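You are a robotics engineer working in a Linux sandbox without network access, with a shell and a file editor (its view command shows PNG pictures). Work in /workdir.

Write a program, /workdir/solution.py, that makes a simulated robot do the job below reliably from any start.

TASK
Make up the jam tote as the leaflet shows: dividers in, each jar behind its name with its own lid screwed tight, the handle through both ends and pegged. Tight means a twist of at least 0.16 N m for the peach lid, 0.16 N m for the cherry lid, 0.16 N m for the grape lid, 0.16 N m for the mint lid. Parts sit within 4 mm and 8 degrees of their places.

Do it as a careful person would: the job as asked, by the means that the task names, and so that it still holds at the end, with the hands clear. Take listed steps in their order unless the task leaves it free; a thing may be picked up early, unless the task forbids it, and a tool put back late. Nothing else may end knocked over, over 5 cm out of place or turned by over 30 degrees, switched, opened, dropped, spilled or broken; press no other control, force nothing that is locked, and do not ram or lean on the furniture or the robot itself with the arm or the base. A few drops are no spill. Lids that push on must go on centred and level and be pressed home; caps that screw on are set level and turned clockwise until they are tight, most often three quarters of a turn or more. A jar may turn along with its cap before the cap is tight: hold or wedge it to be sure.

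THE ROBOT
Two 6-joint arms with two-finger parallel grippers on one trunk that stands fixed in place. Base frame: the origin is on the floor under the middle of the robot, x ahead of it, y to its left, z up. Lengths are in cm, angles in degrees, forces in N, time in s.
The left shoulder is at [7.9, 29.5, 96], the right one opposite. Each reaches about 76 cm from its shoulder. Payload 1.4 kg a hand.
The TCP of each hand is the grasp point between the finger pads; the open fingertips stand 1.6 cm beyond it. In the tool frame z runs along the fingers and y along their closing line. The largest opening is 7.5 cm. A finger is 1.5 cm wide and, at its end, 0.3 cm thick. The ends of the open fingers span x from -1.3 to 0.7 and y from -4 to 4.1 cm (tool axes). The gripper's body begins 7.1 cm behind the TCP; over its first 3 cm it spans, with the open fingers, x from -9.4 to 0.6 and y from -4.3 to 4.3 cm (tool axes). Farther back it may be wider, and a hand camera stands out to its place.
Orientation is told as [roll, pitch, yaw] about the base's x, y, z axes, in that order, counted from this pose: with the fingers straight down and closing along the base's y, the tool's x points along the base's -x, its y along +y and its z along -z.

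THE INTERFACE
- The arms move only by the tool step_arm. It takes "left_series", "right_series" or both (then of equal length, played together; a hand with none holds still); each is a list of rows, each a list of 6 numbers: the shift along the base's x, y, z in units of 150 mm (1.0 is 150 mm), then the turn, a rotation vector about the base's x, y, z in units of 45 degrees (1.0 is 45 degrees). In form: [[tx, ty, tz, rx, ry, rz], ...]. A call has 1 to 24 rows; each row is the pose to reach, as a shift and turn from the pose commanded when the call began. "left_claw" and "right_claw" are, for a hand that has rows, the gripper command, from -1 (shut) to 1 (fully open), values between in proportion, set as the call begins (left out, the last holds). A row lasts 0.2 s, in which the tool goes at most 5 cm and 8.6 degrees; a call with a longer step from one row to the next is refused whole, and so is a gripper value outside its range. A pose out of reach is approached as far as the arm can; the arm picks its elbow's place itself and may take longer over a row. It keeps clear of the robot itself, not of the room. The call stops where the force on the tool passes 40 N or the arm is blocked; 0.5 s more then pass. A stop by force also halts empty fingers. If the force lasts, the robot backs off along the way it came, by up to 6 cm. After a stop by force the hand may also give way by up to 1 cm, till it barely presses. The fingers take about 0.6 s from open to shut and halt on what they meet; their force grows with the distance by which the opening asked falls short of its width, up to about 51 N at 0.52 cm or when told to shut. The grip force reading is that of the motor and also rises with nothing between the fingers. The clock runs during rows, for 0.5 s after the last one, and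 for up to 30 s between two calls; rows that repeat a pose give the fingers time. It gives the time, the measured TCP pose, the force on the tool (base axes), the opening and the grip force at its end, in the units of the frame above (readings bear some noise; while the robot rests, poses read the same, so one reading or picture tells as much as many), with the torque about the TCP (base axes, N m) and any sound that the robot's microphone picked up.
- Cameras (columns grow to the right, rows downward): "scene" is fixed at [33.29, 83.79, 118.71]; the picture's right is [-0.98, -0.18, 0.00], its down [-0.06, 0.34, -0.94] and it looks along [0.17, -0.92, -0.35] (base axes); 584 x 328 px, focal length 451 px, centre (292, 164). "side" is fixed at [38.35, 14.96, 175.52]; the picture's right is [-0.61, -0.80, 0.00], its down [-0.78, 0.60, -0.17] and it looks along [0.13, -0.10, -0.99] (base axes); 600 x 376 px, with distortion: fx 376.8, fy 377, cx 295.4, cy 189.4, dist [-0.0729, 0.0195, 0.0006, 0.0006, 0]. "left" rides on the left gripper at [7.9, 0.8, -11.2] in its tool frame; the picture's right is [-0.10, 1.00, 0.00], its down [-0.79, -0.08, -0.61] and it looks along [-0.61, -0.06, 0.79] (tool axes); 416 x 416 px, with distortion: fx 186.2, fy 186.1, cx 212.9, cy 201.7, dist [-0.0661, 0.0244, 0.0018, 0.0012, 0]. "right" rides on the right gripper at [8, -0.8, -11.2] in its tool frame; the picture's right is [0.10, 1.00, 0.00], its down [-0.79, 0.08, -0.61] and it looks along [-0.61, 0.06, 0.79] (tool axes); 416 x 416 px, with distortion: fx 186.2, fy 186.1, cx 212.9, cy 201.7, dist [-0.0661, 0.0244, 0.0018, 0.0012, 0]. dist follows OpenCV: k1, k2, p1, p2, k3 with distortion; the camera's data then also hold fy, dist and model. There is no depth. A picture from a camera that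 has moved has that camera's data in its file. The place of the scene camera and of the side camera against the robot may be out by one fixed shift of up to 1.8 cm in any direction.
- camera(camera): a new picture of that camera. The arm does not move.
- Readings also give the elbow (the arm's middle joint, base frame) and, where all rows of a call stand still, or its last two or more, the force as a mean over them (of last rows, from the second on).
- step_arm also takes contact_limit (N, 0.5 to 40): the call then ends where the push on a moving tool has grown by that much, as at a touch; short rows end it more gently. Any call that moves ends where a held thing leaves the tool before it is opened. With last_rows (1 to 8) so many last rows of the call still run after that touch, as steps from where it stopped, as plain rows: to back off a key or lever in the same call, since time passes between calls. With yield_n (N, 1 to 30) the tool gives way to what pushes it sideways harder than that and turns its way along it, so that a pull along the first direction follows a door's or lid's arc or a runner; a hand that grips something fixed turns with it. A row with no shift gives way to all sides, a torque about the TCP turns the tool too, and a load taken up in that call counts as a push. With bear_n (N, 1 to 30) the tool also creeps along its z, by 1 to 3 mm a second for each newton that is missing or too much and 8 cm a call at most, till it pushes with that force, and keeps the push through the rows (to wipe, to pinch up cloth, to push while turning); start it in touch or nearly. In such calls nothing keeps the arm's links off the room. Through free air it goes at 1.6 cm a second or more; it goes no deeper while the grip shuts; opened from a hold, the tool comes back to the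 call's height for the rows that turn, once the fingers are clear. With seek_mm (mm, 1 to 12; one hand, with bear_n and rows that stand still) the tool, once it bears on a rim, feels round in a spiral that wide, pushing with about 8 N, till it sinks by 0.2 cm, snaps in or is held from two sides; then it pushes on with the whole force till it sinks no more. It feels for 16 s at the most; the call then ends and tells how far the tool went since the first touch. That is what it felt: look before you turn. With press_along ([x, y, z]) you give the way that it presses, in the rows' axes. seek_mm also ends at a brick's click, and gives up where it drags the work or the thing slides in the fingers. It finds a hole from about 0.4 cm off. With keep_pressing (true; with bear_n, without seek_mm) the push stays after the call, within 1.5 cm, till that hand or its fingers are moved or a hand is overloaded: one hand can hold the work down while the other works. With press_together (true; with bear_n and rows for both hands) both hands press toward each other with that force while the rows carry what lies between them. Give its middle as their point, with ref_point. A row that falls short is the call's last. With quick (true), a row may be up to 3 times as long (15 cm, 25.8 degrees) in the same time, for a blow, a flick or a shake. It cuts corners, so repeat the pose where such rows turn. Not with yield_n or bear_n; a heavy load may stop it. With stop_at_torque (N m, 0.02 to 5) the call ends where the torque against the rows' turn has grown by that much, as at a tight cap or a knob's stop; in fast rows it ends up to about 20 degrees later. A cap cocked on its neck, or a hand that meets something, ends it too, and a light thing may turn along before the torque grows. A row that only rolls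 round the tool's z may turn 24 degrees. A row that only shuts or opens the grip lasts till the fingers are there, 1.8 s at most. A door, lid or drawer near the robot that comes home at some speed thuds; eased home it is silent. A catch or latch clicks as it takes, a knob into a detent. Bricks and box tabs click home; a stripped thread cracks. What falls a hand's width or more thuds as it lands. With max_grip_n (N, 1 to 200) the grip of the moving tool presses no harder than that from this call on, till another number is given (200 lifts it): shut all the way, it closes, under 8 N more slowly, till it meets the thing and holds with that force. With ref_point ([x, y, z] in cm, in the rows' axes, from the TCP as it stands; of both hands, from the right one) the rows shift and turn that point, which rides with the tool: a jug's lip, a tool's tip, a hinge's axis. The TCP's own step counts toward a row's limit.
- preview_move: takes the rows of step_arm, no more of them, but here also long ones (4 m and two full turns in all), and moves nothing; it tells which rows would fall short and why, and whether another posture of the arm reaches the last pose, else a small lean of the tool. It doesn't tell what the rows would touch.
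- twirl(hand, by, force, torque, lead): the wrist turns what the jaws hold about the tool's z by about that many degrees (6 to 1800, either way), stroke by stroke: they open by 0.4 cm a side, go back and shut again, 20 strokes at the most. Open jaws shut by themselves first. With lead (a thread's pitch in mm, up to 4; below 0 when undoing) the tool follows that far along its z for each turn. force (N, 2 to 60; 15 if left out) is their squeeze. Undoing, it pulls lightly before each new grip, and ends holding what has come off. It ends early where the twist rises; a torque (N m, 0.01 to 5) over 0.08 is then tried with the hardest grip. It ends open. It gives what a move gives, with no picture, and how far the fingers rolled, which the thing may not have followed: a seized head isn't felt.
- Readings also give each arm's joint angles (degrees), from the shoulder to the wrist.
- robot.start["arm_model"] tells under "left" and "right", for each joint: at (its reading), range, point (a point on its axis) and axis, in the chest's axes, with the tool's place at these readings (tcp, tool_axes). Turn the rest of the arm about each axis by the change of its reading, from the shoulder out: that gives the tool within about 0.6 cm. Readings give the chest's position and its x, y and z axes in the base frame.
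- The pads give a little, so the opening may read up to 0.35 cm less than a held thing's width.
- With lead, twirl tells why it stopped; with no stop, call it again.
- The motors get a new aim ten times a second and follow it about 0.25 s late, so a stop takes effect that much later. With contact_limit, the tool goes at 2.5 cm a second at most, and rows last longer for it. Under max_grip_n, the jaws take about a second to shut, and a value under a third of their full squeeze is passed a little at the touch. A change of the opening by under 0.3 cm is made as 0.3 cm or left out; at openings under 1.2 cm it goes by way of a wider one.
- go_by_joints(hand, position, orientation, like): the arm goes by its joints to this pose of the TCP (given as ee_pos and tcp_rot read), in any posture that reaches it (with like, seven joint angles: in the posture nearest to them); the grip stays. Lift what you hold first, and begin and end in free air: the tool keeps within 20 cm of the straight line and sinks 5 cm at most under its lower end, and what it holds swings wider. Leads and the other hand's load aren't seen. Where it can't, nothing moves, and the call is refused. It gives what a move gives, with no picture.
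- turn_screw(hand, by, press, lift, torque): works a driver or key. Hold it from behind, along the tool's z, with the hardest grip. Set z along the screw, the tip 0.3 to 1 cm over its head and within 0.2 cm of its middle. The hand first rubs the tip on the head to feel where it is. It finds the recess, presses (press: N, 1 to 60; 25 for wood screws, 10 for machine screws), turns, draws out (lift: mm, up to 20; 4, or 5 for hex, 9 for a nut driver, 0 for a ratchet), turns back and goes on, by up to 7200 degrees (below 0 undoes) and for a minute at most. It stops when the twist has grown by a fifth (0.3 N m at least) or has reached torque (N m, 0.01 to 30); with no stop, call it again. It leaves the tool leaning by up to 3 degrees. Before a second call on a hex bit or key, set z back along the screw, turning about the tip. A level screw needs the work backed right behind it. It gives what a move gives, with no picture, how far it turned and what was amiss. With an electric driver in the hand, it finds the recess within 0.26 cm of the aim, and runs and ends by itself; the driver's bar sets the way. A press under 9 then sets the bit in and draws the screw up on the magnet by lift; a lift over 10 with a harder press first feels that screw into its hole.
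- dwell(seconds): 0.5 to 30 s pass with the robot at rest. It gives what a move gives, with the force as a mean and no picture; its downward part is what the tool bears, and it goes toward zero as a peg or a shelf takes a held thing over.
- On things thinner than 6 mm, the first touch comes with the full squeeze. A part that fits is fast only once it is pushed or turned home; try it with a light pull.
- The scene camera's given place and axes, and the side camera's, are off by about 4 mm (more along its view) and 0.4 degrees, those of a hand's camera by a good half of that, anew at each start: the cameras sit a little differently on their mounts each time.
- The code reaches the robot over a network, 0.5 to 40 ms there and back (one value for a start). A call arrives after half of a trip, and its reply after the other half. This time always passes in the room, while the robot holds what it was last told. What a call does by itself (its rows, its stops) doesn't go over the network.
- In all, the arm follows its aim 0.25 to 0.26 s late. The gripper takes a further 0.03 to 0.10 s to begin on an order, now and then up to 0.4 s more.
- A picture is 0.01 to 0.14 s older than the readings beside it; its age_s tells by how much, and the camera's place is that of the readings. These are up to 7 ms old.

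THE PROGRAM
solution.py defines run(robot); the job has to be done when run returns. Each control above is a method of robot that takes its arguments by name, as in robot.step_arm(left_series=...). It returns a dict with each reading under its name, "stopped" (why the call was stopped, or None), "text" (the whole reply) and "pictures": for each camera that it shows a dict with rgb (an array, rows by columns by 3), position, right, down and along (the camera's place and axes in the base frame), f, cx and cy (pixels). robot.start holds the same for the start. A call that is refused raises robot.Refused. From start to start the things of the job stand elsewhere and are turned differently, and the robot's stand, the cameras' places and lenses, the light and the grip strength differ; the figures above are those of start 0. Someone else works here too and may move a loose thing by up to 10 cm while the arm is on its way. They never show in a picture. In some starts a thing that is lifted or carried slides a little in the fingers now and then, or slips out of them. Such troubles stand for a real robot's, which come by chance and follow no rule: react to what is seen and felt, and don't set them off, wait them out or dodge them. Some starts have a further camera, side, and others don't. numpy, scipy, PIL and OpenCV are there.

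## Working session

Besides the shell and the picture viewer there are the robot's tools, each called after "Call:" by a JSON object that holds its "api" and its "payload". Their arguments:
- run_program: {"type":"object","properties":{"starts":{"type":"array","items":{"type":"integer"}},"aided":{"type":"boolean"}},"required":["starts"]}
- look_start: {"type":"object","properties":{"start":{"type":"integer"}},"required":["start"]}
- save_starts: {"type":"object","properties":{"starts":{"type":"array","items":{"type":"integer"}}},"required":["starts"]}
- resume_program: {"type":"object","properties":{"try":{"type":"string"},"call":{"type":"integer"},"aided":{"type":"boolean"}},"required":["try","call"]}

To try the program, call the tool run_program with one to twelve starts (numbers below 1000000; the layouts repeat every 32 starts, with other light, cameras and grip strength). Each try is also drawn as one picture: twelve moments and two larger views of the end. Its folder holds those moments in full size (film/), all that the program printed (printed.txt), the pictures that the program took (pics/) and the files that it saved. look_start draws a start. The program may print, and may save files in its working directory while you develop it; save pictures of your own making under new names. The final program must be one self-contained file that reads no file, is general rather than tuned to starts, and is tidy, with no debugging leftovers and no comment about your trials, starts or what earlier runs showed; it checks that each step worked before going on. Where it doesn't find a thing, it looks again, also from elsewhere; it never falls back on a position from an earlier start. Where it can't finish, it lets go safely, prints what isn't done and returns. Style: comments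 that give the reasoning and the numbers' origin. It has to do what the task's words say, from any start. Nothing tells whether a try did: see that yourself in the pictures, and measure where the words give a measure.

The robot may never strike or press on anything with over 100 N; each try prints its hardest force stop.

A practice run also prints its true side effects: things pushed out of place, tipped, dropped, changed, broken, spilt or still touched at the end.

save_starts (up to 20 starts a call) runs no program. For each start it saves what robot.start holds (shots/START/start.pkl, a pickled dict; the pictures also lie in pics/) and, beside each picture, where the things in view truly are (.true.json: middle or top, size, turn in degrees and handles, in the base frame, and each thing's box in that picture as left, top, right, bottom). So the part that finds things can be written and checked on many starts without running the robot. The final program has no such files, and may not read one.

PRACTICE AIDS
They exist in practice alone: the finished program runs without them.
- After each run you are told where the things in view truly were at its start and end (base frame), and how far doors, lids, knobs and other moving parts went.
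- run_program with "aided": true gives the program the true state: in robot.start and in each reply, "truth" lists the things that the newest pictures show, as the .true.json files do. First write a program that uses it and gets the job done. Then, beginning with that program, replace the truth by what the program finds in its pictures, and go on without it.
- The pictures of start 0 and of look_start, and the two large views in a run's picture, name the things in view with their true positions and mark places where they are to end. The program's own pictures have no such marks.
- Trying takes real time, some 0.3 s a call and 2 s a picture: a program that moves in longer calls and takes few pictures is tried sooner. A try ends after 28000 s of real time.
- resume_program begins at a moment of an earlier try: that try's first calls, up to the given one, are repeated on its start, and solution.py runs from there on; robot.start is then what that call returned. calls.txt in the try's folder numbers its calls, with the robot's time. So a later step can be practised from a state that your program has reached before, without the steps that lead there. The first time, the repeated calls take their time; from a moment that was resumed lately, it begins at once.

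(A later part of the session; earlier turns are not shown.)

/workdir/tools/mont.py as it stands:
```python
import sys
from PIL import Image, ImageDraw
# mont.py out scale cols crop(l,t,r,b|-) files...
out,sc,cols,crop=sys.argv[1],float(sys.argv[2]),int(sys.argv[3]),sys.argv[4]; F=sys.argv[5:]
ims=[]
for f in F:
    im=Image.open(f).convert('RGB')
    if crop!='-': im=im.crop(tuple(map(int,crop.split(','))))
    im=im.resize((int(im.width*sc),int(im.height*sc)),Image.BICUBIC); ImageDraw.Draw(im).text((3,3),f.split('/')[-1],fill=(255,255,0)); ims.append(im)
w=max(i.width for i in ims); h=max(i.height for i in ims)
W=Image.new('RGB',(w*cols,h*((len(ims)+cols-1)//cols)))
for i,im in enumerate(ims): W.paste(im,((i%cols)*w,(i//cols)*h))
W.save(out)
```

```bash
cd /workdir; cat src/10_math.py src/20_shapes.py
```

```text
import itertools

import cv2
import numpy as np
from scipy.spatial.transform import Rotation

# ---------------------------------------------------------------- poses
# Lengths are in cm. A pose is a 4 x 4 matrix; a twist is (shift, rotation vector in radians).

EX, EY, EZ = np.eye(3)
FINGERS_DOWN = np.diag([-1.0, 1.0, -1.0])  # the tool's axes at roll = pitch = yaw = 0
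DEG = np.pi / 180


def unit(v):
    v = np.asarray(v, float)
    return v / (np.linalg.norm(v, axis=-1, keepdims=True) + 1e-12)


def norm(v):
    return float(np.linalg.norm(v))


def turn(axis, degrees):
    """Rotation matrix about a unit axis."""
    x, y, z = axis
    c, s = np.cos(degrees * DEG), np.sin(degrees * DEG)
    k = 1 - c
    return np.array([[c + x * x * k, x * y * k - z * s, x * z * k + y * s],
                     [y * x * k + z * s, c + y * y * k, y * z * k - x * s],
                     [z * x * k - y * s, z * y * k + x * s, c + z * z * k]])


def exp_rot(v):
    return turn(unit(v), norm(v) / DEG)


def log_rot(R):
    v = np.array([R[2, 1] - R[1, 2], R[0, 2] - R[2, 0], R[1, 0] - R[0, 1]]) / 2
    s, c = norm(v), (np.trace(R) - 1) / 2
    if s < 1e-6:
        return v if c > 0 else Rotation.from_matrix(R).as_rotvec()
    return v / s * np.arctan2(s, c)


def pose(p=(0, 0, 0), R=None):
    T = np.eye(4)
    T[:3, 3] = p
    if R is not None:
        T[:3, :3] = R
    return T


def inv(T):
    return pose(-T[:3, :3].T @ T[:3, 3], T[:3, :3].T)


def apply(T, points):
    return np.asarray(points, float) @ T[:3, :3].T + T[:3, 3]


def shifted(T, shift):
    return pose(shift) @ T


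def about(point, R):
    """The motion that turns by R about a point."""
    return pose(point - R @ point, R)


def twist(A, B):
    """The twist that takes pose A to pose B."""
    return np.r_[B[:3, 3] - A[:3, 3], log_rot(B[:3, :3] @ A[:3, :3].T)]


def twisted(T, x):
    return pose(T[:3, 3] + x[:3], exp_rot(x[3:]) @ T[:3, :3])


def square(R):
    """The rotation nearest to a matrix of rounded figures."""
    u, _, v = np.linalg.svd(R)
    return u @ v


def angle(a, b):
    return float(np.arccos(np.clip(unit(a) @ unit(b), -1, 1))) / DEG


def heading(v):
    return float(np.arctan2(v[1], v[0])) / DEG


def wrap(degrees, period=360):
    return (degrees + period / 2) % period - period / 2


def align(a, b):
    """The smallest rotation that takes direction a to direction b."""
    return turn(unit(np.cross(a, b)), angle(a, b))


def flat(x, y, yaw=0.0, z=0.0):
    return pose((x, y, z), turn(EZ, yaw))


# ---------------------------------------------------------------- shapes
# Every thing is modelled as a few convex solids. They serve to predict the edges that a camera
# sees, to tell what hides what, and to keep the arm clear.

# Colours as (log red/green, log blue/green), which light and shade change little.
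COLOURS = {"board": (-0.24, 0.27), "wood": (0.24, -0.48), "walnut": (0.40, -0.17),
           "peg": (0.08, -0.17), "table": (0.04, -0.12), "grey": (0.02, 0.02),
           "peach": (0.52, -0.80), "cherry": (1.10, 0.05), "grape": (0.42, 0.78),
           "mint": (-0.62, -0.55), "peach jam": (0.48, -0.95), "cherry jam": (0.95, 0.05),
           "grape jam": (0.32, 0.50), "mint jam": (-0.45, -0.85), "glass": (0, 0), "unknown": (0, 0)}
MATERIAL = {name: i for i, name in enumerate(COLOURS)}
CHROMA = np.array(list(COLOURS.values()), np.float32)
UNKNOWN, GLASS = MATERIAL["unknown"], MATERIAL["glass"]
EDGE_STEP = 0.12  # between edge samples: under 2 px at the nearest working distance


class Shape:
    def __init__(self):
        self.solids, self.points, self.tangents, self.cones, self.corners = [], [], [], [], []

    def line(self, a, b):
        n = max(1, int(norm(b - a) / EDGE_STEP + 0.37))
        self.points.append(a + np.outer((np.arange(n) + 0.5) / n, b - a))
        self.tangents.append(np.tile(unit(b - a), (n, 1)))

    def loft(self, A, B, material, edges=True):
        """The convex solid between two outlines with equally many corners."""
        A, B = np.array(A, float), np.array(B, float)
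        A1, B1 = np.roll(A, -1, 0), np.roll(B, -1, 0)
        normals = unit(np.vstack([np.cross(A, A1).sum(0), np.cross(B, B1).sum(0),
                                  np.cross(B1 - A, B - A1)]))
        corners = np.vstack([A, B])
        on_face = np.vstack([A[:1], B[:1], A])
        normals *= np.sign(((on_face - corners.mean(0)) * normals).sum(1))[:, None]
        self.solids.append((normals, (corners @ normals.T).max(0), MATERIAL[material]))
        self.corners.append(corners)
        if edges:
            for a, b in zip(np.vstack([A, B, A]), np.vstack([A1, B1, B])):
                self.line(a, b)
        return self

    def box(self, x, y, z, material, edges=True):
        ring = [(x[0], y[0]), (x[1], y[0]), (x[1], y[1]), (x[0], y[1])]
        return self.loft(*[[(a, b, c) for a, b in ring] for c in z], material, edges)

    def plate(self, outline, y, material, edges=True):
        """An outline in x and z, extruded along y."""
        return self.loft(*[[(a, b, c) for a, c in outline] for b in y], material, edges)

    def circle(self, radius, z):
        a = np.linspace(0, 2 * np.pi, int(2 * np.pi * radius / EDGE_STEP + 0.37), endpoint=False)
        self.points.append(np.c_[radius * np.cos(a), radius * np.sin(a), np.full_like(a, z)])
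        self.tangents.append(np.c_[-np.sin(a), np.cos(a), 0 * a])

    def lathe(self, profile, material, edges=True):
        """A round solid about z from (radius, z) pairs."""
        a = np.arange(24) * np.pi / 12
        ring = lambda r, z: np.c_[r * np.cos(a), r * np.sin(a), np.full(24, z)]
        for low, high in zip(profile, profile[1:]):
            self.loft(ring(*low), ring(*high), material, False)
            if edges:
                self.cones.append(low + high)
        for r, z in profile if edges else ():
            self.circle(r, z)
        return self

    def done(self):
        most = max(len(s[1]) for s in self.solids)
        self.normals = np.array([np.resize(s[0], (most, 3)) for s in self.solids], np.float32)
        self.offsets = np.array([np.resize(s[1], most) for s in self.solids], np.float32)
        self.materials = np.array([s[2] for s in self.solids])
        self.points = np.vstack(self.points + [np.zeros((0, 3))])
        self.tangents = np.vstack(self.tangents + [np.zeros((0, 3))])
        self.low = np.array([c.min(0) for c in self.corners])
        self.high = np.array([c.max(0) for c in self.corners])
        self.middle = (self.low.min(0) + self.high.max(0)) / 2
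        self.radius = norm(self.high.max(0) - self.middle)
        return self

    def edges(self, eye):
        """Edge samples and their directions, with the outlines of round solids as seen from eye."""
        points, tangents = [self.points], [self.tangents]
        for r0, z0, r1, z1 in self.cones:
            touch = (r0 + (r1 - r0) / (z1 - z0) * (eye[2] - z0)) / (np.hypot(*eye[:2]) + 1e-9)
            n = max(1, int((z1 - z0) / EDGE_STEP + 0.37))
            for side in (-1, 1) if abs(touch) < 1 else ():
                a = np.arctan2(eye[1], eye[0]) + side * np.arccos(touch)
                out = np.array([np.cos(a), np.sin(a), 0])
                low, high = r0 * out + z0 * EZ, r1 * out + z1 * EZ
                points.append(low + np.outer((np.arange(n) + 0.5) / n, high - low))
                tangents.append(np.tile(unit(high - low), (n, 1)))
        return np.vstack(points), np.vstack(tangents)

    def cast(self, eye, rays):
        """For rays from eye: the distance to the first hit (inf for none), its material and normal."""
        far = np.full(len(rays), np.inf)
        material, normal = np.full(len(rays), UNKNOWN), np.zeros((len(rays), 3))
        rays = rays.astype(np.float32)
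        for normals, offsets, kind, low, high in zip(self.normals, self.offsets, self.materials,
                                                     self.low, self.high):
            to, size = (low + high) / 2 - eye, norm(high - low) / 2
            slack = to @ to - size * size
            near = np.flatnonzero(rays @ to > np.sqrt(slack)) if slack > 0 else np.arange(len(rays))
            if not len(near):
                continue
            slope = rays[near] @ normals.T
            slope[np.abs(slope) < 1e-9] = 1e-9
            t = (offsets - normals @ eye).astype(np.float32) / slope
            entries = np.where(slope < 0, t, -np.inf)
            face = entries.argmax(1)
            entry = entries[np.arange(len(near)), face]
            hit = (entry > 0) & (entry < np.where(slope > 0, t, np.inf).min(1)) & (entry < far[near])
            k = near[hit]
            far[k], material[k], normal[k] = entry[hit], kind, normals[face[hit]]
        return far, material, normal

    def distance(self, points):
        """How far points lie outside the shape; a little short of the truth off its corners."""
        depth = points.astype(np.float32) @ self.normals.reshape(-1, 3).T - self.offsets.ravel()
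        return depth.reshape(len(points), *self.offsets.shape).max(2).min(1)


def pm(half):
    return -half, half
```

```bash
cd /workdir; cat src/40_vision.py; cat tools/dev.py
```

```text
# ---------------------------------------------------------------- seeing
# The joint readings are degrees off, so each picture is matched against the edges of the model.
# That gives the true pose of the hand and of the things in view, relative to each other.


class Thing:
    def __init__(self, name, shape, T):
        self.name, self.shape, self.T = name, shape, T


class Picture:
    def __init__(self, data):
        self.rgb = np.ascontiguousarray(data["rgb"][..., :3], np.float32)
        self.focal = np.array([data["f"], data.get("fy", data["f"])], float)
        self.centre = np.array([data["cx"], data["cy"]], float) - 0.5  # whole numbers at pixel centres
        self.dist = np.array(data.get("dist", np.zeros(5)), float)
        self.size = np.array(self.rgb.shape[1::-1])
        self.told = pose(data["position"], square(np.array([data["right"], data["down"], data["along"]]).T))

    def project(self, points):
        """Pixels of points in the camera's frame; far outside the picture for points out of view."""
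        seen = points[..., 2] > 0.5
        xy = points[..., :2] / np.where(seen, points[..., 2], 1)[..., None]
        x, y = xy[..., 0], xy[..., 1]
        r2 = x * x + y * y
        k1, k2, p1, p2, k3 = self.dist
        gain = 1 + r2 * (k1 + r2 * (k2 + r2 * k3))
        bent = np.stack([x * gain + 2 * p1 * x * y + p2 * (r2 + 2 * x * x),
                         y * gain + p1 * (r2 + 2 * y * y) + 2 * p2 * x * y], -1)
        return np.where((seen & (r2 < 3))[..., None], bent * self.focal + self.centre, -1e4)

    def rays(self, pixels):
        K = np.array([[self.focal[0], 0, self.centre[0]], [0, self.focal[1], self.centre[1]], [0, 0, 1]])
        xy = cv2.undistortPoints(np.asarray(pixels, float).reshape(-1, 1, 2), K, self.dist)[:, 0]
        return unit(np.c_[xy, np.ones(len(xy))])

    def inside(self, pixels, border=3):
        return ((pixels > border) & (pixels < self.size - 1 - border)).all(-1)

    def colours(self, pixels):
        """Interpolated colours at a two-dimensional array of pixels."""
        return cv2.remap(self.rgb, pixels.astype(np.float32), None, cv2.INTER_LINEAR,
                         borderMode=cv2.BORDER_REPLICATE)


def chroma(rgb):
    logs = np.log(rgb + 12)  # the offset keeps grain in dark places from reading as colour
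    return logs[..., [0, 2]] - logs[..., 1:2]


def likeness(seen, wanted):
    """0 to 1: how well a chroma fits a material's, which glare may pale and shade may deepen."""
    size = (wanted * wanted).sum(-1) + 1e-6
    scale = np.clip((seen * wanted).sum(-1) / size, 0.4, 1.6)
    miss = ((seen - scale[..., None] * wanted) ** 2).sum(-1)
    return np.exp(-0.5 * miss / (0.085 + 0.17 * scale * np.sqrt(size)) ** 2)


def cast(scene, camera, rays):
    """First hits of rays (camera frame) among (shape, pose) pairs: distance, material, normal, owner."""
    far, owner = np.full(len(rays), np.inf), np.full(len(rays), -1)
    material, normal = np.full(len(rays), UNKNOWN), np.zeros((len(rays), 3))
    for i, (shape, T) in enumerate(scene):
        local = inv(T) @ camera
        f, m, n = shape.cast(local[:3, 3], rays @ local[:3, :3].T)
        k = f < far
        far[k], material[k], normal[k], owner[k] = f[k], m[k], n[k] @ T[:3, :3].T, i
    return far, material, normal, owner


class Edges:
    """Samples of the model's edges that a camera should see, with the materials on both sides."""

    def __init__(self, picture, camera, scene, wanted, spacing, clean):
        parts = []
        for i in wanted:
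            shape, T = scene[i]
            local = inv(camera) @ T
            points, tangents = shape.edges(inv(local)[:3, 3])
            seen = apply(local, points)
            pixels = picture.project(seen)
            k = np.flatnonzero(picture.inside(pixels))
            step = picture.project(seen[k] + EDGE_STEP * tangents[k] @ local[:3, :3].T) - pixels[k]
            length = np.minimum(np.linalg.norm(step, axis=1), spacing)
            keep = (np.diff(np.r_[0, np.cumsum(length) // spacing]) > 0) & (length > 0.1)
            k, along = k[keep], unit(step[keep])
            parts.append((np.full(len(k), i), k, points[k], seen[k], pixels[k], along))
        self.owner, self.index, self.local, seen, self.pixels, along = map(np.concatenate, zip(*parts))
        self.across = along[:, ::-1] * [-1, 1]
        self.sides = np.zeros((len(seen), 2), int)
        if not len(seen):
            return
        # An edge counts if nothing hides it, the surfaces on its two sides differ, and each of
        # them is at least `clean` pixels wide, so that blur does not merge it with the next edge.
        offsets = np.array([-clean, -0.35, 0.35, clean])
        probes = self.pixels[None] + offsets[:, None, None] * self.across[None]
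        far, material, normal, owner = (a.reshape(4, len(seen), *a.shape[1:])
                                        for a in cast(scene, camera, picture.rays(probes)))
        depth = np.linalg.norm(seen, axis=1)
        slack = 0.25 + 0.012 * depth
        bend = lambda a, b: np.linalg.norm(normal[a] - normal[b], axis=1)
        far = np.minimum(far, 1e3)
        visible = far[1:3].min(0) > depth - slack
        own = ((owner[1:3] == self.owner) & (far[1:3] < depth + 2 * slack)).any(0)
        differ = (material[1] != material[2]) | (bend(1, 2) > 0.5) | (np.abs(far[1] - far[2]) > 4 * slack)
        wide = ((material[0] == material[1]) & (material[3] == material[2])
                & (bend(0, 1) < 0.8) & (bend(2, 3) < 0.8))
        self.sides = material[1:3].T
        self.keep(visible & own & differ & wide)

    def keep(self, mask):
        for name in ("owner", "index", "local", "pixels", "across", "sides"):
            setattr(self, name, getattr(self, name)[mask])

    def scan(self, picture, reach):
        """Looks across each edge. Gives the offsets (px), the contrast there and a 0 to 1 score
        for how much the picture at each offset looks like that edge."""
        t = np.arange(-2 * reach - 4, 2 * reach + 5) / 2
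        line = self.pixels[:, None] + t[None, :, None] * self.across[:, None]
        along = self.across[:, None, ::-1] * [1, -1]
        profile = sum(picture.colours(line + s * along) for s in (-1.2, 0, 1.2)) / 3
        contrast = np.linalg.norm(profile[:, 6:-2] - profile[:, 2:-6], axis=2)
        score = contrast ** 2 / (contrast ** 2 + (12 + 0.12 * profile[:, 4:-4].mean(2)) ** 2)
        tint = chroma(profile)
        for side, seen in zip(self.sides.T, (tint[:, :-8], tint[:, 8:])):
            like = likeness(seen, CHROMA[side][:, None])
            like[(side == UNKNOWN) | (side == GLASS)] = 0.7
            score *= 0.2 + 0.8 * like
        return t[4:-4], contrast, score * picture.inside(line[:, 4:-4], 1)


class Free:
    """An unknown pose: a correction about `point`, with prior twists `spread` (6 x n, one sigma)."""

    def __init__(self, point, spread):
        self.point, self.spread = np.array(point, float), np.array(spread, float)
        self.z = np.zeros(self.spread.shape[1])
        self.cov = self.spread @ self.spread.T

    def motion(self):
        x = self.spread @ self.z
        return shifted(about(self.point, exp_rot(x[3:])), x[:3])

    def sigma(self, point, directions):
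        """The uncertainty that is left at a point, along the worst of the given directions."""
        J = np.array([np.r_[d, np.cross(point - self.point, d)] for d in directions])
        return float(np.sqrt(np.linalg.eigvalsh(J @ self.cov @ J.T).max()))


class Placed:
    """A shape or a picture at a guessed pose, moved by a chain of unknowns (the outermost first)."""

    def __init__(self, what, guess, chain=(), name=None, measure=True):
        self.what, self.guess, self.chain, self.name, self.measure = what, guess, tuple(chain), name, measure

    @property
    def T(self):
        T = self.guess
        for free in reversed(self.chain):
            T = free.motion() @ T
        return T


class Match:
    """Fits unknown poses so that the model's edges fall on those in the pictures.
    views is a list of (placed picture, list of placed shapes)."""

    def __init__(self, views):
        self.views = views
        self.free = list({id(f): f for camera, scene in views for p in [camera] + scene for f in p.chain}.values())
        ends = np.cumsum([len(f.z) for f in self.free])
        self.slot = {id(f): slice(end - len(f.z), end) for f, end in zip(self.free, ends)}
        self.rng = np.random.default_rng(0)

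    @property
    def z(self):
        return np.concatenate([f.z for f in self.free])

    @z.setter
    def z(self, value):
        for f in self.free:
            f.z = value[self.slot[id(f)]].copy()

    def predict(self, spacing, clean):
        self.edges = [Edges(camera.what, camera.T, [(p.what, p.T) for p in scene],
                            [i for i, p in enumerate(scene) if p.measure], spacing, clean)
                      for camera, scene in self.views]

    def linearise(self):
        """Moves the samples to the present poses; gives their shift across the edge per unknown."""
        rows = []
        for (camera, scene), edges in zip(self.views, self.edges):
            world = np.zeros((len(edges.owner), 3))
            for i in np.unique(edges.owner):
                world[edges.owner == i] = apply(scene[i].T, edges.local[edges.owner == i])
            eye = camera.T
            seen = apply(inv(eye), world)
            edges.pixels = camera.what.project(seen)
            slope = np.stack([((camera.what.project(seen + 0.01 * e) - edges.pixels) * edges.across).sum(1)
                              for e in np.eye(3)], 1) / 0.01 @ eye[:3, :3].T
            slope[~camera.what.inside(edges.pixels, -30)] = 0
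            J = np.zeros((len(world), len(self.z)))
            for f in self.free:
                sign = np.array([f in p.chain for p in scene], float)[edges.owner] - (f in camera.chain)
                lever = world - apply(f.motion(), f.point)
                J[:, self.slot[id(f)]] = sign[:, None] * np.c_[slope, np.cross(lever, slope)] @ f.spread
            rows.append(J)
        return np.vstack(rows)

    def scan(self, reach):
        scans = [e.scan(camera.what, reach) for (camera, _), e in zip(self.views, self.edges) if len(e.owner)]
        return scans[0][0], np.vstack([s[1] for s in scans]), np.vstack([s[2] for s in scans])

    def search(self, only=None, scale=1.0):
        """Coarse step: tries thousands of poses from the prior against the scanned edges and
        narrows down on the best. With `only`, just those unknowns are varied."""
        self.predict(5, 1.0)
        J = self.linearise()
        vary = np.zeros(J.shape[1], bool)
        for f in only or self.free:
            vary[self.slot[id(f)]] = True
        moves = np.abs(J[:, vary]).sum(1) > 0
        if moves.sum() < 6:
            return
        J = J[moves][:, vary]
        spread = scale * np.percentile(np.linalg.norm(J, axis=1), 75)
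        reach = int(np.clip(3 * spread, 6, 45))
        score = self.scan(reach)[2][moves].astype(np.float32)
        rows, start = np.arange(len(J)) * score.shape[1], self.z[vary]
        tries = self.rng.normal(size=(2500, vary.sum())) * scale
        tries[0] = 0
        for blur in np.geomspace(max(0.3 * spread, 1.2), 1.0, 6):
            wide = cv2.dilate(score, np.ones((1, 2 * int(blur) + 1), np.uint8))
            wide = cv2.GaussianBlur(wide, (0, 1), 1.5 * blur, borderType=cv2.BORDER_CONSTANT).ravel()
            at = np.clip(np.rint(2 * (tries @ J.T + reach)), 0, score.shape[1] - 1).astype(int)
            merit = wide[at + rows].sum(1) - 0.25 * ((start + tries) ** 2).sum(1)
            best = tries[np.argsort(-merit)[:40]]
            jitter = self.rng.normal(size=(1200, 40)) @ (best - best.mean(0)) / np.sqrt(40)
            tries = np.vstack([best, best[self.rng.integers(0, 40, 1200)] + 0.5 * jitter])
        z = self.z
        z[vary] += best[0]
        self.z = z

    def refine(self, widths=(3.0, 2.0, 1.2, 0.8, 0.8)):
        """Fine step: Gauss-Newton on the sub-pixel offsets of the nearest fitting edges."""
        for i, width in enumerate(widths):
            if i in (0, 2):
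                self.predict(3, 1.8)
            J = self.linearise()
            self.offset = self.weight = self.hit = np.zeros(len(J))
            if len(J) < 3:
                return self
            t, contrast, score = self.scan(int(2.5 * width) + 2)
            left, mid, right = contrast[:, :-2], contrast[:, 1:-1], contrast[:, 2:]
            peaks = (mid >= left) & (mid > right)
            pick = (peaks * score[:, 1:-1] * np.exp(-0.5 * (t[1:-1] / (1.3 * width)) ** 2)).argmax(1)
            at = np.arange(len(J)), pick
            curve = np.minimum(left[at] - 2 * mid[at] + right[at], -1e-6)
            self.offset = t[1:-1][pick] + np.clip(0.25 * (left[at] - right[at]) / curve, -0.25, 0.25)
            quality = score[:, 1:-1][at] * peaks[at]
            z, step = self.z, np.zeros(J.shape[1])
            for _ in range(4):
                # Samples count as 0.7 px each, thrice their scatter, since neighbours err alike.
                self.weight = quality / (1 + ((self.offset - J @ step) / (0.6 * width)) ** 2) ** 2 / 0.7 ** 2
                H = (J.T * self.weight) @ J + np.eye(len(z))
                step = np.linalg.solve(H, J.T @ (self.weight * self.offset) - z)
            self.z = z + step
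            self.offset = self.offset - J @ step
            self.hit = np.minimum(quality / 0.3, 1) * np.exp(-0.5 * (self.offset / 0.7) ** 2)
        cov = np.linalg.inv(H)
        for f in self.free:
            f.cov = f.spread @ cov[self.slot[id(f)], self.slot[id(f)]] @ f.spread.T
        self.cov = cov
        return self

    def support(self, name=None, view=None):
        """The share of a thing's expected edge samples that were found, and their number."""
        chosen = np.concatenate([np.array([(name is None or p.name == name) and view in (None, k)
                                           for p in scene], bool)[edges.owner]
                                 for k, ((_, scene), edges) in enumerate(zip(self.views, self.edges))])
        return (float(self.hit[chosen].mean()) if chosen.any() else 0.0), int(chosen.sum())
import pickle, sys, os, json, time
for f in ('10_math','20_shapes','40_vision'): exec(open(f'/workdir/src/{f}.py').read())
np.set_printoptions(suppress=True,linewidth=200,precision=2)
def rpy2R(r): return Rotation.from_euler('xyz',r,degrees=True).as_matrix()@FINGERS_DOWN
def tool(o,h): return pose(o[h+'_ee_pos'],rpy2R(o[h+'_tcp_rot']))
def draw(pic,cam,scene,scale=3,crop=None,match=None,k=0):
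    im=cv2.resize(pic.rgb.astype(np.uint8),None,fx=scale,fy=scale,interpolation=cv2.INTER_CUBIC)
    if match is None:
        e=Edges(pic,cam,scene,range(len(scene)),2.0,0.4); px=e.pixels; hit=np.ones(len(px))
    else:
        match.linearise(); n=np.cumsum([0]+[len(e.owner) for e in match.edges]); px=match.edges[k].pixels; hit=match.hit[n[k]:n[k+1]]
    for p,h in zip(px,hit):
        cv2.circle(im,tuple(np.round(((p+.5)*scale-.5)*4).astype(int)),3,(0,255,0) if h>.4 else (255,0,255),-1,cv2.LINE_AA,2)
    if crop: im=im[crop[1]*scale:crop[3]*scale,crop[0]*scale:crop[2]*scale]
    return im
def grid(ims,cols,out='/workdir/tmp/a.png'):
    h=max(i.shape[0] for i in ims); w=max(i.shape[1] for i in ims)
    W=np.zeros((h*((len(ims)+cols-1)//cols),w*cols,3),np.uint8)
    for i,m in enumerate(ims): W[(i//cols)*h:(i//cols)*h+m.shape[0],(i%cols)*w:(i%cols)*w+m.shape[1]]=m
    cv2.imwrite(out,W[...,::-1])
def shots(run):
    L=pickle.load(open(f'/workdir/runs/{run}/log.pkl','rb'))
    return L[0][2],[(a['camera'],Picture(o['pictures'][a['camera']]),a['last'],a) for n,a,o in L if n=='camera']
```

```bash
cd /workdir; cat tools/pmodel.py tools/kin.py tools/explib.py; cat tmp/geo.json; cat tmp/ba.py tmp/show.py tmp/t1.py
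```

```text
# parametric models for measuring
P=dict(L=11.2,W=3.25,H=12.6,end=0.8,wall=0.7,wallH=3.2,floor=0.5,mid=0.2,midH=3.2,sh0=4.3,sh1=5.3,post=1.8,holeW=0.8,hole0=10.0,hole1=11.4,
       slotY=5.3,slotW=0.25,slotX=2.9,labW=2.25,lab0=0.65,lab1=2.6,labY0=2.65,labY1=7.95,
       bX=17.,bY=26.5,bT=0.8,blkX=-10.5,blkY=-6.,blkW=1.2,blkL=3.7,blkH=2.0,stX=1.7,stIn=0.25,stOut=0.7,stH=0.7,
       restY0=-13.5,restY1=5.5,restW=0.5,restX0=10.0,restX1=13.0,restH=1.2,
       barL=13.7,barW=0.7,barH=0.6,tap=0.5,tipW=0.5,tipH=0.4,pinY=12.1,pinR=0.38,
       dvT=0.2,dvL=2.8,dvH=3.2,lidR=2.3,lidH=1.2,pegR=0.65,peg0=1.8,peg1=3.3,
       jarR=2.2,jarB=0.4,jarRB=1.9,jarS0=3.5,jarS1=4.2,neckR=1.9,jarH=5.2,jamR=1.95,jamN=1.6,jamH=4.4,jamS=3.4)
def tote(g):
    s=Shape(); L,W=g['L'],g['W']; Li=L-g['end']; Wi=W-g['wall']
    s.box(pm(Wi),pm(Li),(0,g['floor']),'wood'); s.box(pm(Wi),pm(g['mid']),(g['floor'],g['midH']),'wood')
    for k in(-1,1):
        y=(k*Li,k*L); p,h=g['post'],g['holeW']
        s.plate([(-W,0),(W,0),(W,g['sh0']),(p,g['sh1']),(-p,g['sh1']),(-W,g['sh0'])],y,'wood')
        s.box(pm(p),y,(g['sh1'],g['hole0']),'wood'); s.box(pm(p),y,(g['hole1'],g['H']),'wood')
        a,b=g['slotY']-g['slotW'],g['slotY']+g['slotW']
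        s.box((k*g['slotX'],k*W),pm(Li),(0,g['wallH']),'wood')
        for yy in ((-Li,-b),(-a,a),(b,Li)): s.box((k*Wi,k*g['slotX']),yy,(g['floor'],g['wallH']),'wood')
        for m in(-1,1): s.box((m*h,m*p),y,(g['hole0'],g['hole1']),'wood')
    for n,y in zip(('peach','cherry','grape','mint'),(g['labY1'],g['labY0'],-g['labY0'],-g['labY1'])):
        s.box((-W-.01,-W),(y-g['labW'],y+g['labW']),(g['lab0'],g['lab1']),n)
    return s.done()
def board(g):
    s=Shape(); s.box(pm(g['bX']),pm(g['bY']),(-g['bT'],0),'board')
    s.box((g['blkX']-g['blkW'],g['blkX']+g['blkW']),(g['blkY']-g['blkL'],g['blkY']+g['blkL']),(0,g['blkH']),'wood')
    for y in(2.5,7.5):
        for k in(-1,1): s.box((-10.5-g['stX'],-10.5+g['stX']),(y+k*g['stIn'],y+k*g['stOut']),(0,g['stH']),'board')
    for y in(g['restY0'],g['restY1']): s.box((g['restX0'],g['restX1']),(y-g['restW'],y+g['restW']),(0,g['restH']),'board')
    return s.done()
def bar(g):
    s=Shape(); ring=lambda w,h,y:[(-w,y,-h),(w,y,-h),(w,y,h),(-w,y,h)]; Y=g['barL']-g['tap']
    s.loft(ring(g['barW'],g['barH'],-Y),ring(g['barW'],g['barH'],Y),'walnut')
    for k in(-1,1): s.loft(ring(g['barW'],g['barH'],k*Y),ring(g['tipW'],g['tipH'],k*g['barL']),'walnut')
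    return s.done()
def divider(g): return Shape().box(pm(g['dvL']),pm(g['dvT']),(0,g['dvH']),'walnut').done()
def lid(g,n): return Shape().lathe([(g['lidR'],0),(g['lidR'],g['lidH'])],n).done()
def peg(g): return Shape().lathe([(g['pegR'],g['peg0']),(g['pegR'],g['peg1'])],'peg').lathe([(.3,0),(.3,g['peg0'])],'peg').done()
def jar(g,n): return Shape().lathe([(g['jarRB'],0),(g['jarR'],g['jarB']),(g['jarR'],g['jarS0']),(g['neckR'],g['jarS1']),(g['neckR'],g['jarH'])],n+' jam').done()
F=dict(fx=0.65,tipZ=1.6,tipT=0.3,baseZ=-6.2,baseT=2.3)
def gripper(gap,f=F):
    s=Shape()
    for k in(-1,1):
        ring=lambda x0,z,t:[(x0,k*gap/2,z),(f['fx'],k*gap/2,z),(f['fx'],k*(gap/2+t),z),(x0,k*(gap/2+t),z)]
        T=lambda z: f['tipT']+(f['baseT']-f['tipT'])*(f['tipZ']-z)/(f['tipZ']-f['baseZ'])
        R=[ring(x,z,T(z)) for x,z in((-.5,f['tipZ']),(-3,-2.3),(-5.5,-4.6),(-9.4,f['baseZ']))]+[ring(-9.4,-7.4,f['baseT'])]
        for a,b in zip(R,R[1:]): s.loft(a,b,'grey')
    s.box((-9.4,.7),pm(4.5),(-10.1,-6.6),'grey')
    s.box((-7.4,-1.4),pm(3),(-20,-10.1),'grey')
    return s.done()
import numpy as np
from scipy.spatial.transform import Rotation as Rot
R0=np.diag([-1.,1,-1])
def rpy2R(r): return Rot.from_euler('xyz',r,degrees=True).as_matrix()@R0
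def R2rpy(R): return Rot.from_matrix(R@R0).as_euler('xyz',degrees=True)
def rotm(a,ang):
    x,y,z=a; c,s=np.cos(ang),np.sin(ang); C=1-c
    return np.array([[c+x*x*C,x*y*C-z*s,x*z*C+y*s],[y*x*C+z*s,c+y*y*C,y*z*C-x*s],[z*x*C-y*s,z*y*C+x*s,c+z*z*C]])
def logm(R):
    v=np.array([R[2,1]-R[1,2],R[0,2]-R[2,0],R[1,0]-R[0,1]])/2; s=np.linalg.norm(v); c=(np.trace(R)-1)/2
    if s<1e-9: return v
    return v/s*np.arctan2(s,c)
IDX=[0,1,3,4,5,6]
class Kin:
    def __init__(s,start,h):
        m=start['arm_model'][h]; o=np.array([0,0,96.])
        s.at=np.array(m['at'])[IDX]; s.rng=np.array(m['range'])[IDX]
        s.pt=np.array(m['point'])[IDX]+o; s.ax=np.array(m['axis'])[IDX]; s.ax/=np.linalg.norm(s.ax,axis=1)[:,None]
        s.tcp=np.array(m['tcp'])+o; u,_,v=np.linalg.svd(np.array(m['tool_axes']).T); s.R=u@v
    def fk(s,q,full=False):
        R=np.eye(3); t=np.zeros(3); P=[];A=[]
        for i in range(6):
            P.append(R@s.pt[i]+t); A.append(R@s.ax[i])
            Ri=rotm(s.ax[i],np.radians(q[i]-s.at[i])); t=t+R@(s.pt[i]-Ri@s.pt[i]); R=R@Ri
        p=R@s.tcp+t
        if full: return p,R@s.R,np.array(P),np.array(A)
        return p,R@s.R
    def ik(s,p,R,q0=None,it=60):
        q=np.array(s.at if q0 is None else q0,float)
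        lo=s.rng[:,0].copy(); hi=s.rng[:,1]; lo[2]=14
        for _ in range(it):
            pp,RR,P,A=s.fk(q,True)
            e=np.r_[p-pp,20*logm(R@RR.T)]
            if np.linalg.norm(e)<1e-3: break
            J=np.vstack([np.cross(A,pp-P).T,20*A.T])
            dq=np.degrees(np.linalg.solve(J.T@J+0.5*np.eye(6),J.T@e)); dq*=min(1,20/np.abs(dq).max())
            q=np.clip(q+dq,lo,hi)
        return q,np.linalg.norm(e)
import numpy as np, pickle, time
class X:
    def __init__(s,robot):
        s.r=robot; s.last=robot.start; s.log=[('start',{},robot.start)]
        s.K={h:Kin(robot.start,h) for h in('left','right')}
        s.cmd={h:s.read(h) for h in('left','right')}
        s.q={h:np.array(robot.start[h+'_joint angles'])[IDX] for h in s.K}
    def read(s,h): return np.array(s.last[h+'_ee_pos'],float),rpy2R(s.last[h+'_tcp_rot'])
    def call(s,name,tag='',**kw):
        o=getattr(s.r,name)(**kw)
        if 'left_ee_pos' in o: s.last=o
        s.log.append((name,dict(kw,tag=tag,cmd={h:(s.cmd[h][0].copy(),s.cmd[h][1].copy()) for h in s.cmd},q={h:s.q[h].copy() for h in s.q},last={k:v for k,v in s.last.items() if k not in('pictures','truth','text','arm_model')}),o))
        return o
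    def poses(s,h,P,claw=None,tag='',quiet=False,**kw):
        for i in range(0,len(P),24):
            p0,Ra=s.cmd[h]; C=P[i:i+24]
            kw[h+'_series']=[[float(v) for v in np.r_[(p-p0)/15,Rot.from_matrix(R@Ra.T).as_rotvec(degrees=True)/45]] for p,R in C]
            if claw is not None: kw[h+'_claw']=claw
            s.cmd[h]=C[-1]; s.q[h]=s.K[h].ik(*C[-1],s.q[h])[0]
            o=s.call('step_arm',tag,**kw)
            odd=[l for l in o['text'].split('\n') if not l.startswith(('clock','left_','right_','chest','left joints','right joints'))]
            if o['stopped'] or odd: print('   !!',o['stopped'],odd)
        if not quiet: print(tag,h,'cmd',np.round(C[-1][0],2),R2rpy(C[-1][1]).round(1),'->',o[h+'_ee_pos'],o[h+'_tcp_rot'],'F',o[h+'_ft_force'],'gap',o[h+'_finger_gap'],o[h+'_gripper_force'],'t',o['clock'])
        return o
    def goq(s,h,*Q,hold=1,step=3.5,**kw):
        P=[]; q0=s.q[h]
        for q in Q:
            q=np.array(q,float)
            for n in range(1,200):
                C=[s.K[h].fk(q0+(q-q0)*i/n) for i in range(n+1)]
                if all(np.linalg.norm(a[0]-b[0])<step and np.linalg.norm(logm(a[1]@b[1].T))<np.radians(7.5) for a,b in zip(C,C[1:])): break
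            P+=C[1:]; q0=q
        o=s.poses(h,P+P[-1:]*hold,**kw); s.q[h]=q0; return o
    def move(s,h,p,R=None,step=3.0,astep=7,hold=1,**kw):
        p=np.array(p,float); p0,Ra=s.cmd[h]
        Rb=Ra if R is None else (rpy2R(R) if np.ndim(R)==1 else R)
        rv=Rot.from_matrix(Rb@Ra.T).as_rotvec(degrees=True); d=p-p0
        n=max(1,int(np.ceil(max(np.linalg.norm(d)/step,np.linalg.norm(rv)/astep))))
        P=[(p0+d*(i+1)/n,Rot.from_rotvec(rv*(i+1)/n,degrees=True).as_matrix()@Ra) for i in range(n)]
        return s.poses(h,P+P[-1:]*hold,**kw)
    def pic(s,c,tag=''): return s.call('camera',tag,camera=c)
    def save(s): pickle.dump(s.log,open('log.pkl','wb'))
{"L": 11.173556957073194, "W": 3.2650210556554007, "H": 12.584403930069584, "end": 0.7592457647160422, "wall": 0.8368193926806142, "wallH": 3.780337823999159, "floor": 0.6281419172412445, "mid": 0.21457392099482137, "midH": 3.7823277831748796, "sh0": 3.758586231536083, "sh1": 5.016790412176037, "post": 1.781444909977686, "holeW": 0.791404300823652, "hole0": 10.006100999771242, "hole1": 11.384884013166925, "slotY": 5.2941986430773476, "slotW": 0.2571735267755912, "slotX": 2.8443093979553855, "labW": 2.315435017010579, "lab0": 0.8747175546127302, "lab1": 3.033211271807793, "labY0": 2.6024143459845286, "labY1": 7.791687283164161, "bX": 16.926323088598227, "bY": 26.448590792633066, "bT": 0.7998063662683769, "blkX": -10.501706248535841, "blkY": -5.9934220194185395, "blkW": 1.1999243732491938, "blkL": 3.580317965155579, "blkH": 1.95723643080483, "stX": 1.9883805050807069, "stIn": 0.39355685611387264, "stOut": 0.7682065610841913, "stH": 0.9369933038242794, "restY0": -13.355462412795172, "restY1": 5.327382801193985, "restW": 0.329595351057858, "restX0": 10.010900944763753, "restX1": 13.065547926345852, "restH": 1.1941697520311707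, "barL": 13.685290865496556, "barW": 0.6885966247603321, "barH": 0.5528748625717721, "tap": 0.5365687518199954, "tipW": 0.48869608719321916, "tipH": 0.3809820919371392, "pinY": 12.1, "pinR": 0.38, "dvT": 0.18599451772152356, "dvL": 2.750807203733951, "dvH": 3.1629232977091966, "lidR": 2.2579981775278566, "lidH": 1.161565009198211, "pegR": 0.6454167111841305, "peg0": 1.7854523898272805, "peg1": 3.235387472433295, "jarR": 2.2, "jarB": 0.4, "jarRB": 1.9, "jarS0": 3.5, "jarS1": 4.2, "neckR": 1.9, "jarH": 5.2, "jamR": 1.95, "jamN": 1.6, "jamH": 4.4, "jamS": 3.4}src=open('/workdir/tmp/t1.py').read().split("if __name__")[0]; exec(src)
S=[s for s in S if s[0] in('left','right')]
cams=pickle.load(open('tmp/cams.pkl','rb'))
if os.path.exists('tmp/geo.json'): P.update(json.load(open('tmp/geo.json')))
P.update(json.loads(sys.argv[2]) if len(sys.argv)>2 else {})
FIX=dict(L=11.2,W=3.25,H=12.6,bX=17.,bY=26.5,bT=.8,blkX=-10.5,blkY=-6,barL=13.7,barW=.7,barH=.6,dvT=.2,dvL=2.8,dvH=3.2,lidR=2.3,lidH=1.2,pegR=.65,peg1=3.3,blkH=2.0,restH=1.2)
names=[k for k in P if not k.startswith(('jar','jam','neck','pin'))]
def fit(i,TH,T0,wd,search):
    h,pic,o,a=S[i]; Tt=T0@inv(pic.told)@tool(o,h)
    f=Free(Tt[:3,3],np.diag([.7]*3+[2*DEG]*3)); cam=Placed(pic,T0,[f])
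    sc=[Placed(s,T,name=n,measure=n!='jar') for n,s,T in TH]+[Placed(gripper(o[h+'_finger_gap']),Tt,[f],measure=False)]
    m=Match([(cam,sc)])
    if search: m.search(); m.search(scale=.3)
    m.refine(wd); return m,cam
if __name__=='__main__':
  for it,w in enumerate(json.loads(sys.argv[1])):
    TH=things(P); D={}
    for k in names: D[k]=things({**P,k:P[k]+1e-5})
    H=np.diag([1/(.02 if k in FIX else .5)**2 for k in names]); g=np.array([(FIX[k]-P[k])/.02**2 if k in FIX else 0 for k in names]); sup=[]
    for i in range(len(S)):
        m,cam=fit(i,TH,cams[i],(2*w,1.5*w,w,w),it in(2,4) and w>1.5); cams[i]=cam.T; J=m.linearise(); e=m.edges[0]; pic=S[i][1]; sup.append(m.support()[0])
        G=np.zeros((len(J),len(names)))
        for o in np.unique(e.owner):
            k=e.owner==o; loc=inv(cam.T)@TH[o][2]; eye=inv(loc)[:3,3]
            p0=TH[o][1].edges(eye)[0]
            if e.index[k].max()>=len(p0): continue
            u0=pic.project(apply(loc,p0[e.index[k]]))
            for c,n in enumerate(names):
                p1=D[n][o][1].edges(eye)[0]
                if len(p1)==len(p0): G[k,c]=((pic.project(apply(loc,p1[e.index[k]]))-u0)*e.across[k]).sum(1)/1e-5
        W=m.weight; A=(J.T*W)@J+np.eye(6); Bm=(J.T*W)@G
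        H+=(G.T*W)@G-Bm.T@np.linalg.solve(A,Bm); g+=G.T@(W*m.offset)-Bm.T@np.linalg.solve(A,J.T@(W*m.offset))
    d=np.linalg.solve(H,g)
    for k,v in zip(names,d): P[k]+=1.5*v
    print(it,w,np.mean(sup).round(3),np.abs(d).max().round(3))
  print(np.round(sup,2)); sd=np.sqrt(np.diag(np.linalg.inv(H)))
  print(' '.join(f'{k}={P[k]:.2f}' +(f'(±{s:.2f})' if s>.02 else '') for k,s in zip(names,sd)))
  json.dump(P,open('tmp/geo.json','w')); pickle.dump(cams,open('tmp/cams.pkl','wb'))
A=sys.argv if 'sys' in dir() else __import__('sys').argv; args=A[1:]; del A[1:]
exec(open('/workdir/tmp/ba.py').read().split("if __name__=='__main__':\n  for it")[0])
TH=things(P); ims=[]
for a in args[2:]:
    i,*c=map(int,a.split(',')); h,pic,o,_=S[i]
    ims.append(draw(pic,cams[i],[(s,T) for n,s,T in TH]+[(gripper(o[h+'_finger_gap']),cams[i]@inv(pic.told)@tool(o,h))],int(args[0]),c or None))
grid(ims,int(args[1]))
exec(open('/workdir/tools/dev.py').read()); exec(open('/workdir/tools/pmodel.py').read())
st,S=shots('005_start0')
def things(g):
    T=[('tote',tote(g),flat(0,0)),('board',board(g),flat(0,0)),('bar',bar(g),flat(11.5,-4,0,1.8))]
    T+=[('div',divider(g),flat(-10.5,y)) for y in(2.5,7.5)]+[('peg',peg(g),flat(-10.5,y,0,.2)) for y in(-3.8,-8.2)]
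    T+=[('lid',lid(g,n),flat(x,y)) for n,x,y in(('peach',-3,-17),('cherry',5,-22.5),('grape',-9.6,-15.5),('mint',-10.5,-22.8))]
    T+=[('jar',jar(g,n),flat(x,y)) for n,x,y in(('peach',5,22.5),('cherry',-11,22.5),('grape',-3,17),('mint',11.5,16.5))]
    return T
B=pose((-56,-6,-74.8))
if __name__=='__main__':
  TH=things(P); ims=[]; out=[]
  for h,pic,o,a in S:
    if h not in('left','right'): continue
    t0=time.time(); Tt=B@tool(o,h)
    f=Free(Tt[:3,3],np.diag([.7]*3+[3*DEG]*3))
    cam=Placed(pic,B@pic.told,[f])
    sc=[Placed(s,T,name=n,measure=n!='jar') for n,s,T in TH]+[Placed(gripper(o[h+'_finger_gap']),Tt,[f],measure=False)]
    m=Match([(cam,sc)]); m.search(); m.search(scale=.3); m.refine()
    x=f.spread@f.z; print(len(out),h,x[:3],x[3:]/DEG,m.support(),round(time.time()-t0,2))
    out.append(cam.T); ims.append(draw(pic,None,None,2,(0,0,416,300),m)[::1,::1])
  pickle.dump(out,open('tmp/cams.pkl','wb'))
  grid([cv2.resize(i,None,fx=.55,fy=.55,interpolation=cv2.INTER_AREA) for i in ims[:20]],4)
```

View /workdir/start0/pics/000_side.png

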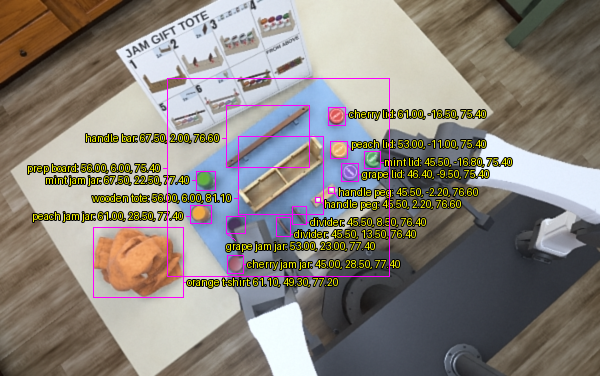

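View /workdir/start0/pics/000_scene.png

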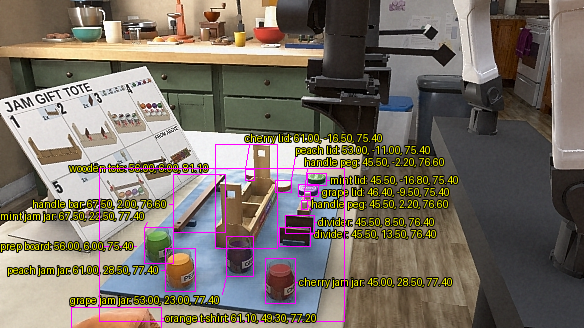

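```bash
cd /workdir; ls runs/005_start0/pics runs/007_start0/pics | grep png | tr '\n' ' '; python3 tools/mont.py tmp/a.png 0.75 6 - $(ls runs/005_start0/pics/*left.png runs/005_start0/pics/*right.png | sort | head -30)
```

```text
000_left.png 000_right.png 000_scene.png 000_side.png 005_left.png 009_left.png 013_left.png 016_left.png 019_left.png 023_left.png 027_left.png 030_left.png 032_left.png 036_left.png 039_left.png 043_left.png 047_left.png 051_left.png 058_right.png 062_right.png 066_right.png 070_right.png 072_right.png 076_right.png 080_right.png 084_right.png 087_right.png 091_right.png 095_right.png 099_right.png 103_right.png 106_side.png 107_scene.png 000_left.png 000_right.png 000_scene.png 000_side.png 004_left.png 055_left.png 058_left.png 061_left.png 064_left.png 067_left.png 070_left.png 073_left.png 076_left.png 079_left.png 082_left.png 085_left.png 088_left.png 096_left.png 097_scene.png 099_left.png 103_left.png 104_scene.png 106_left.png 112_left.png 113_scene.png 115_left.png 119_left.png 120_scene.png 122_left.png 128_left.png 129_scene.png 131_left.png 134_left.png 135_scene.png 137_left.png 144_left.png 145_scene.png 147_left.png 150_left.png 151_scene.png 153_left.png 160_left.png 162_left.png 164_left.png 166_left.png 168_left.png 170_left.png 173_left.png 
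```

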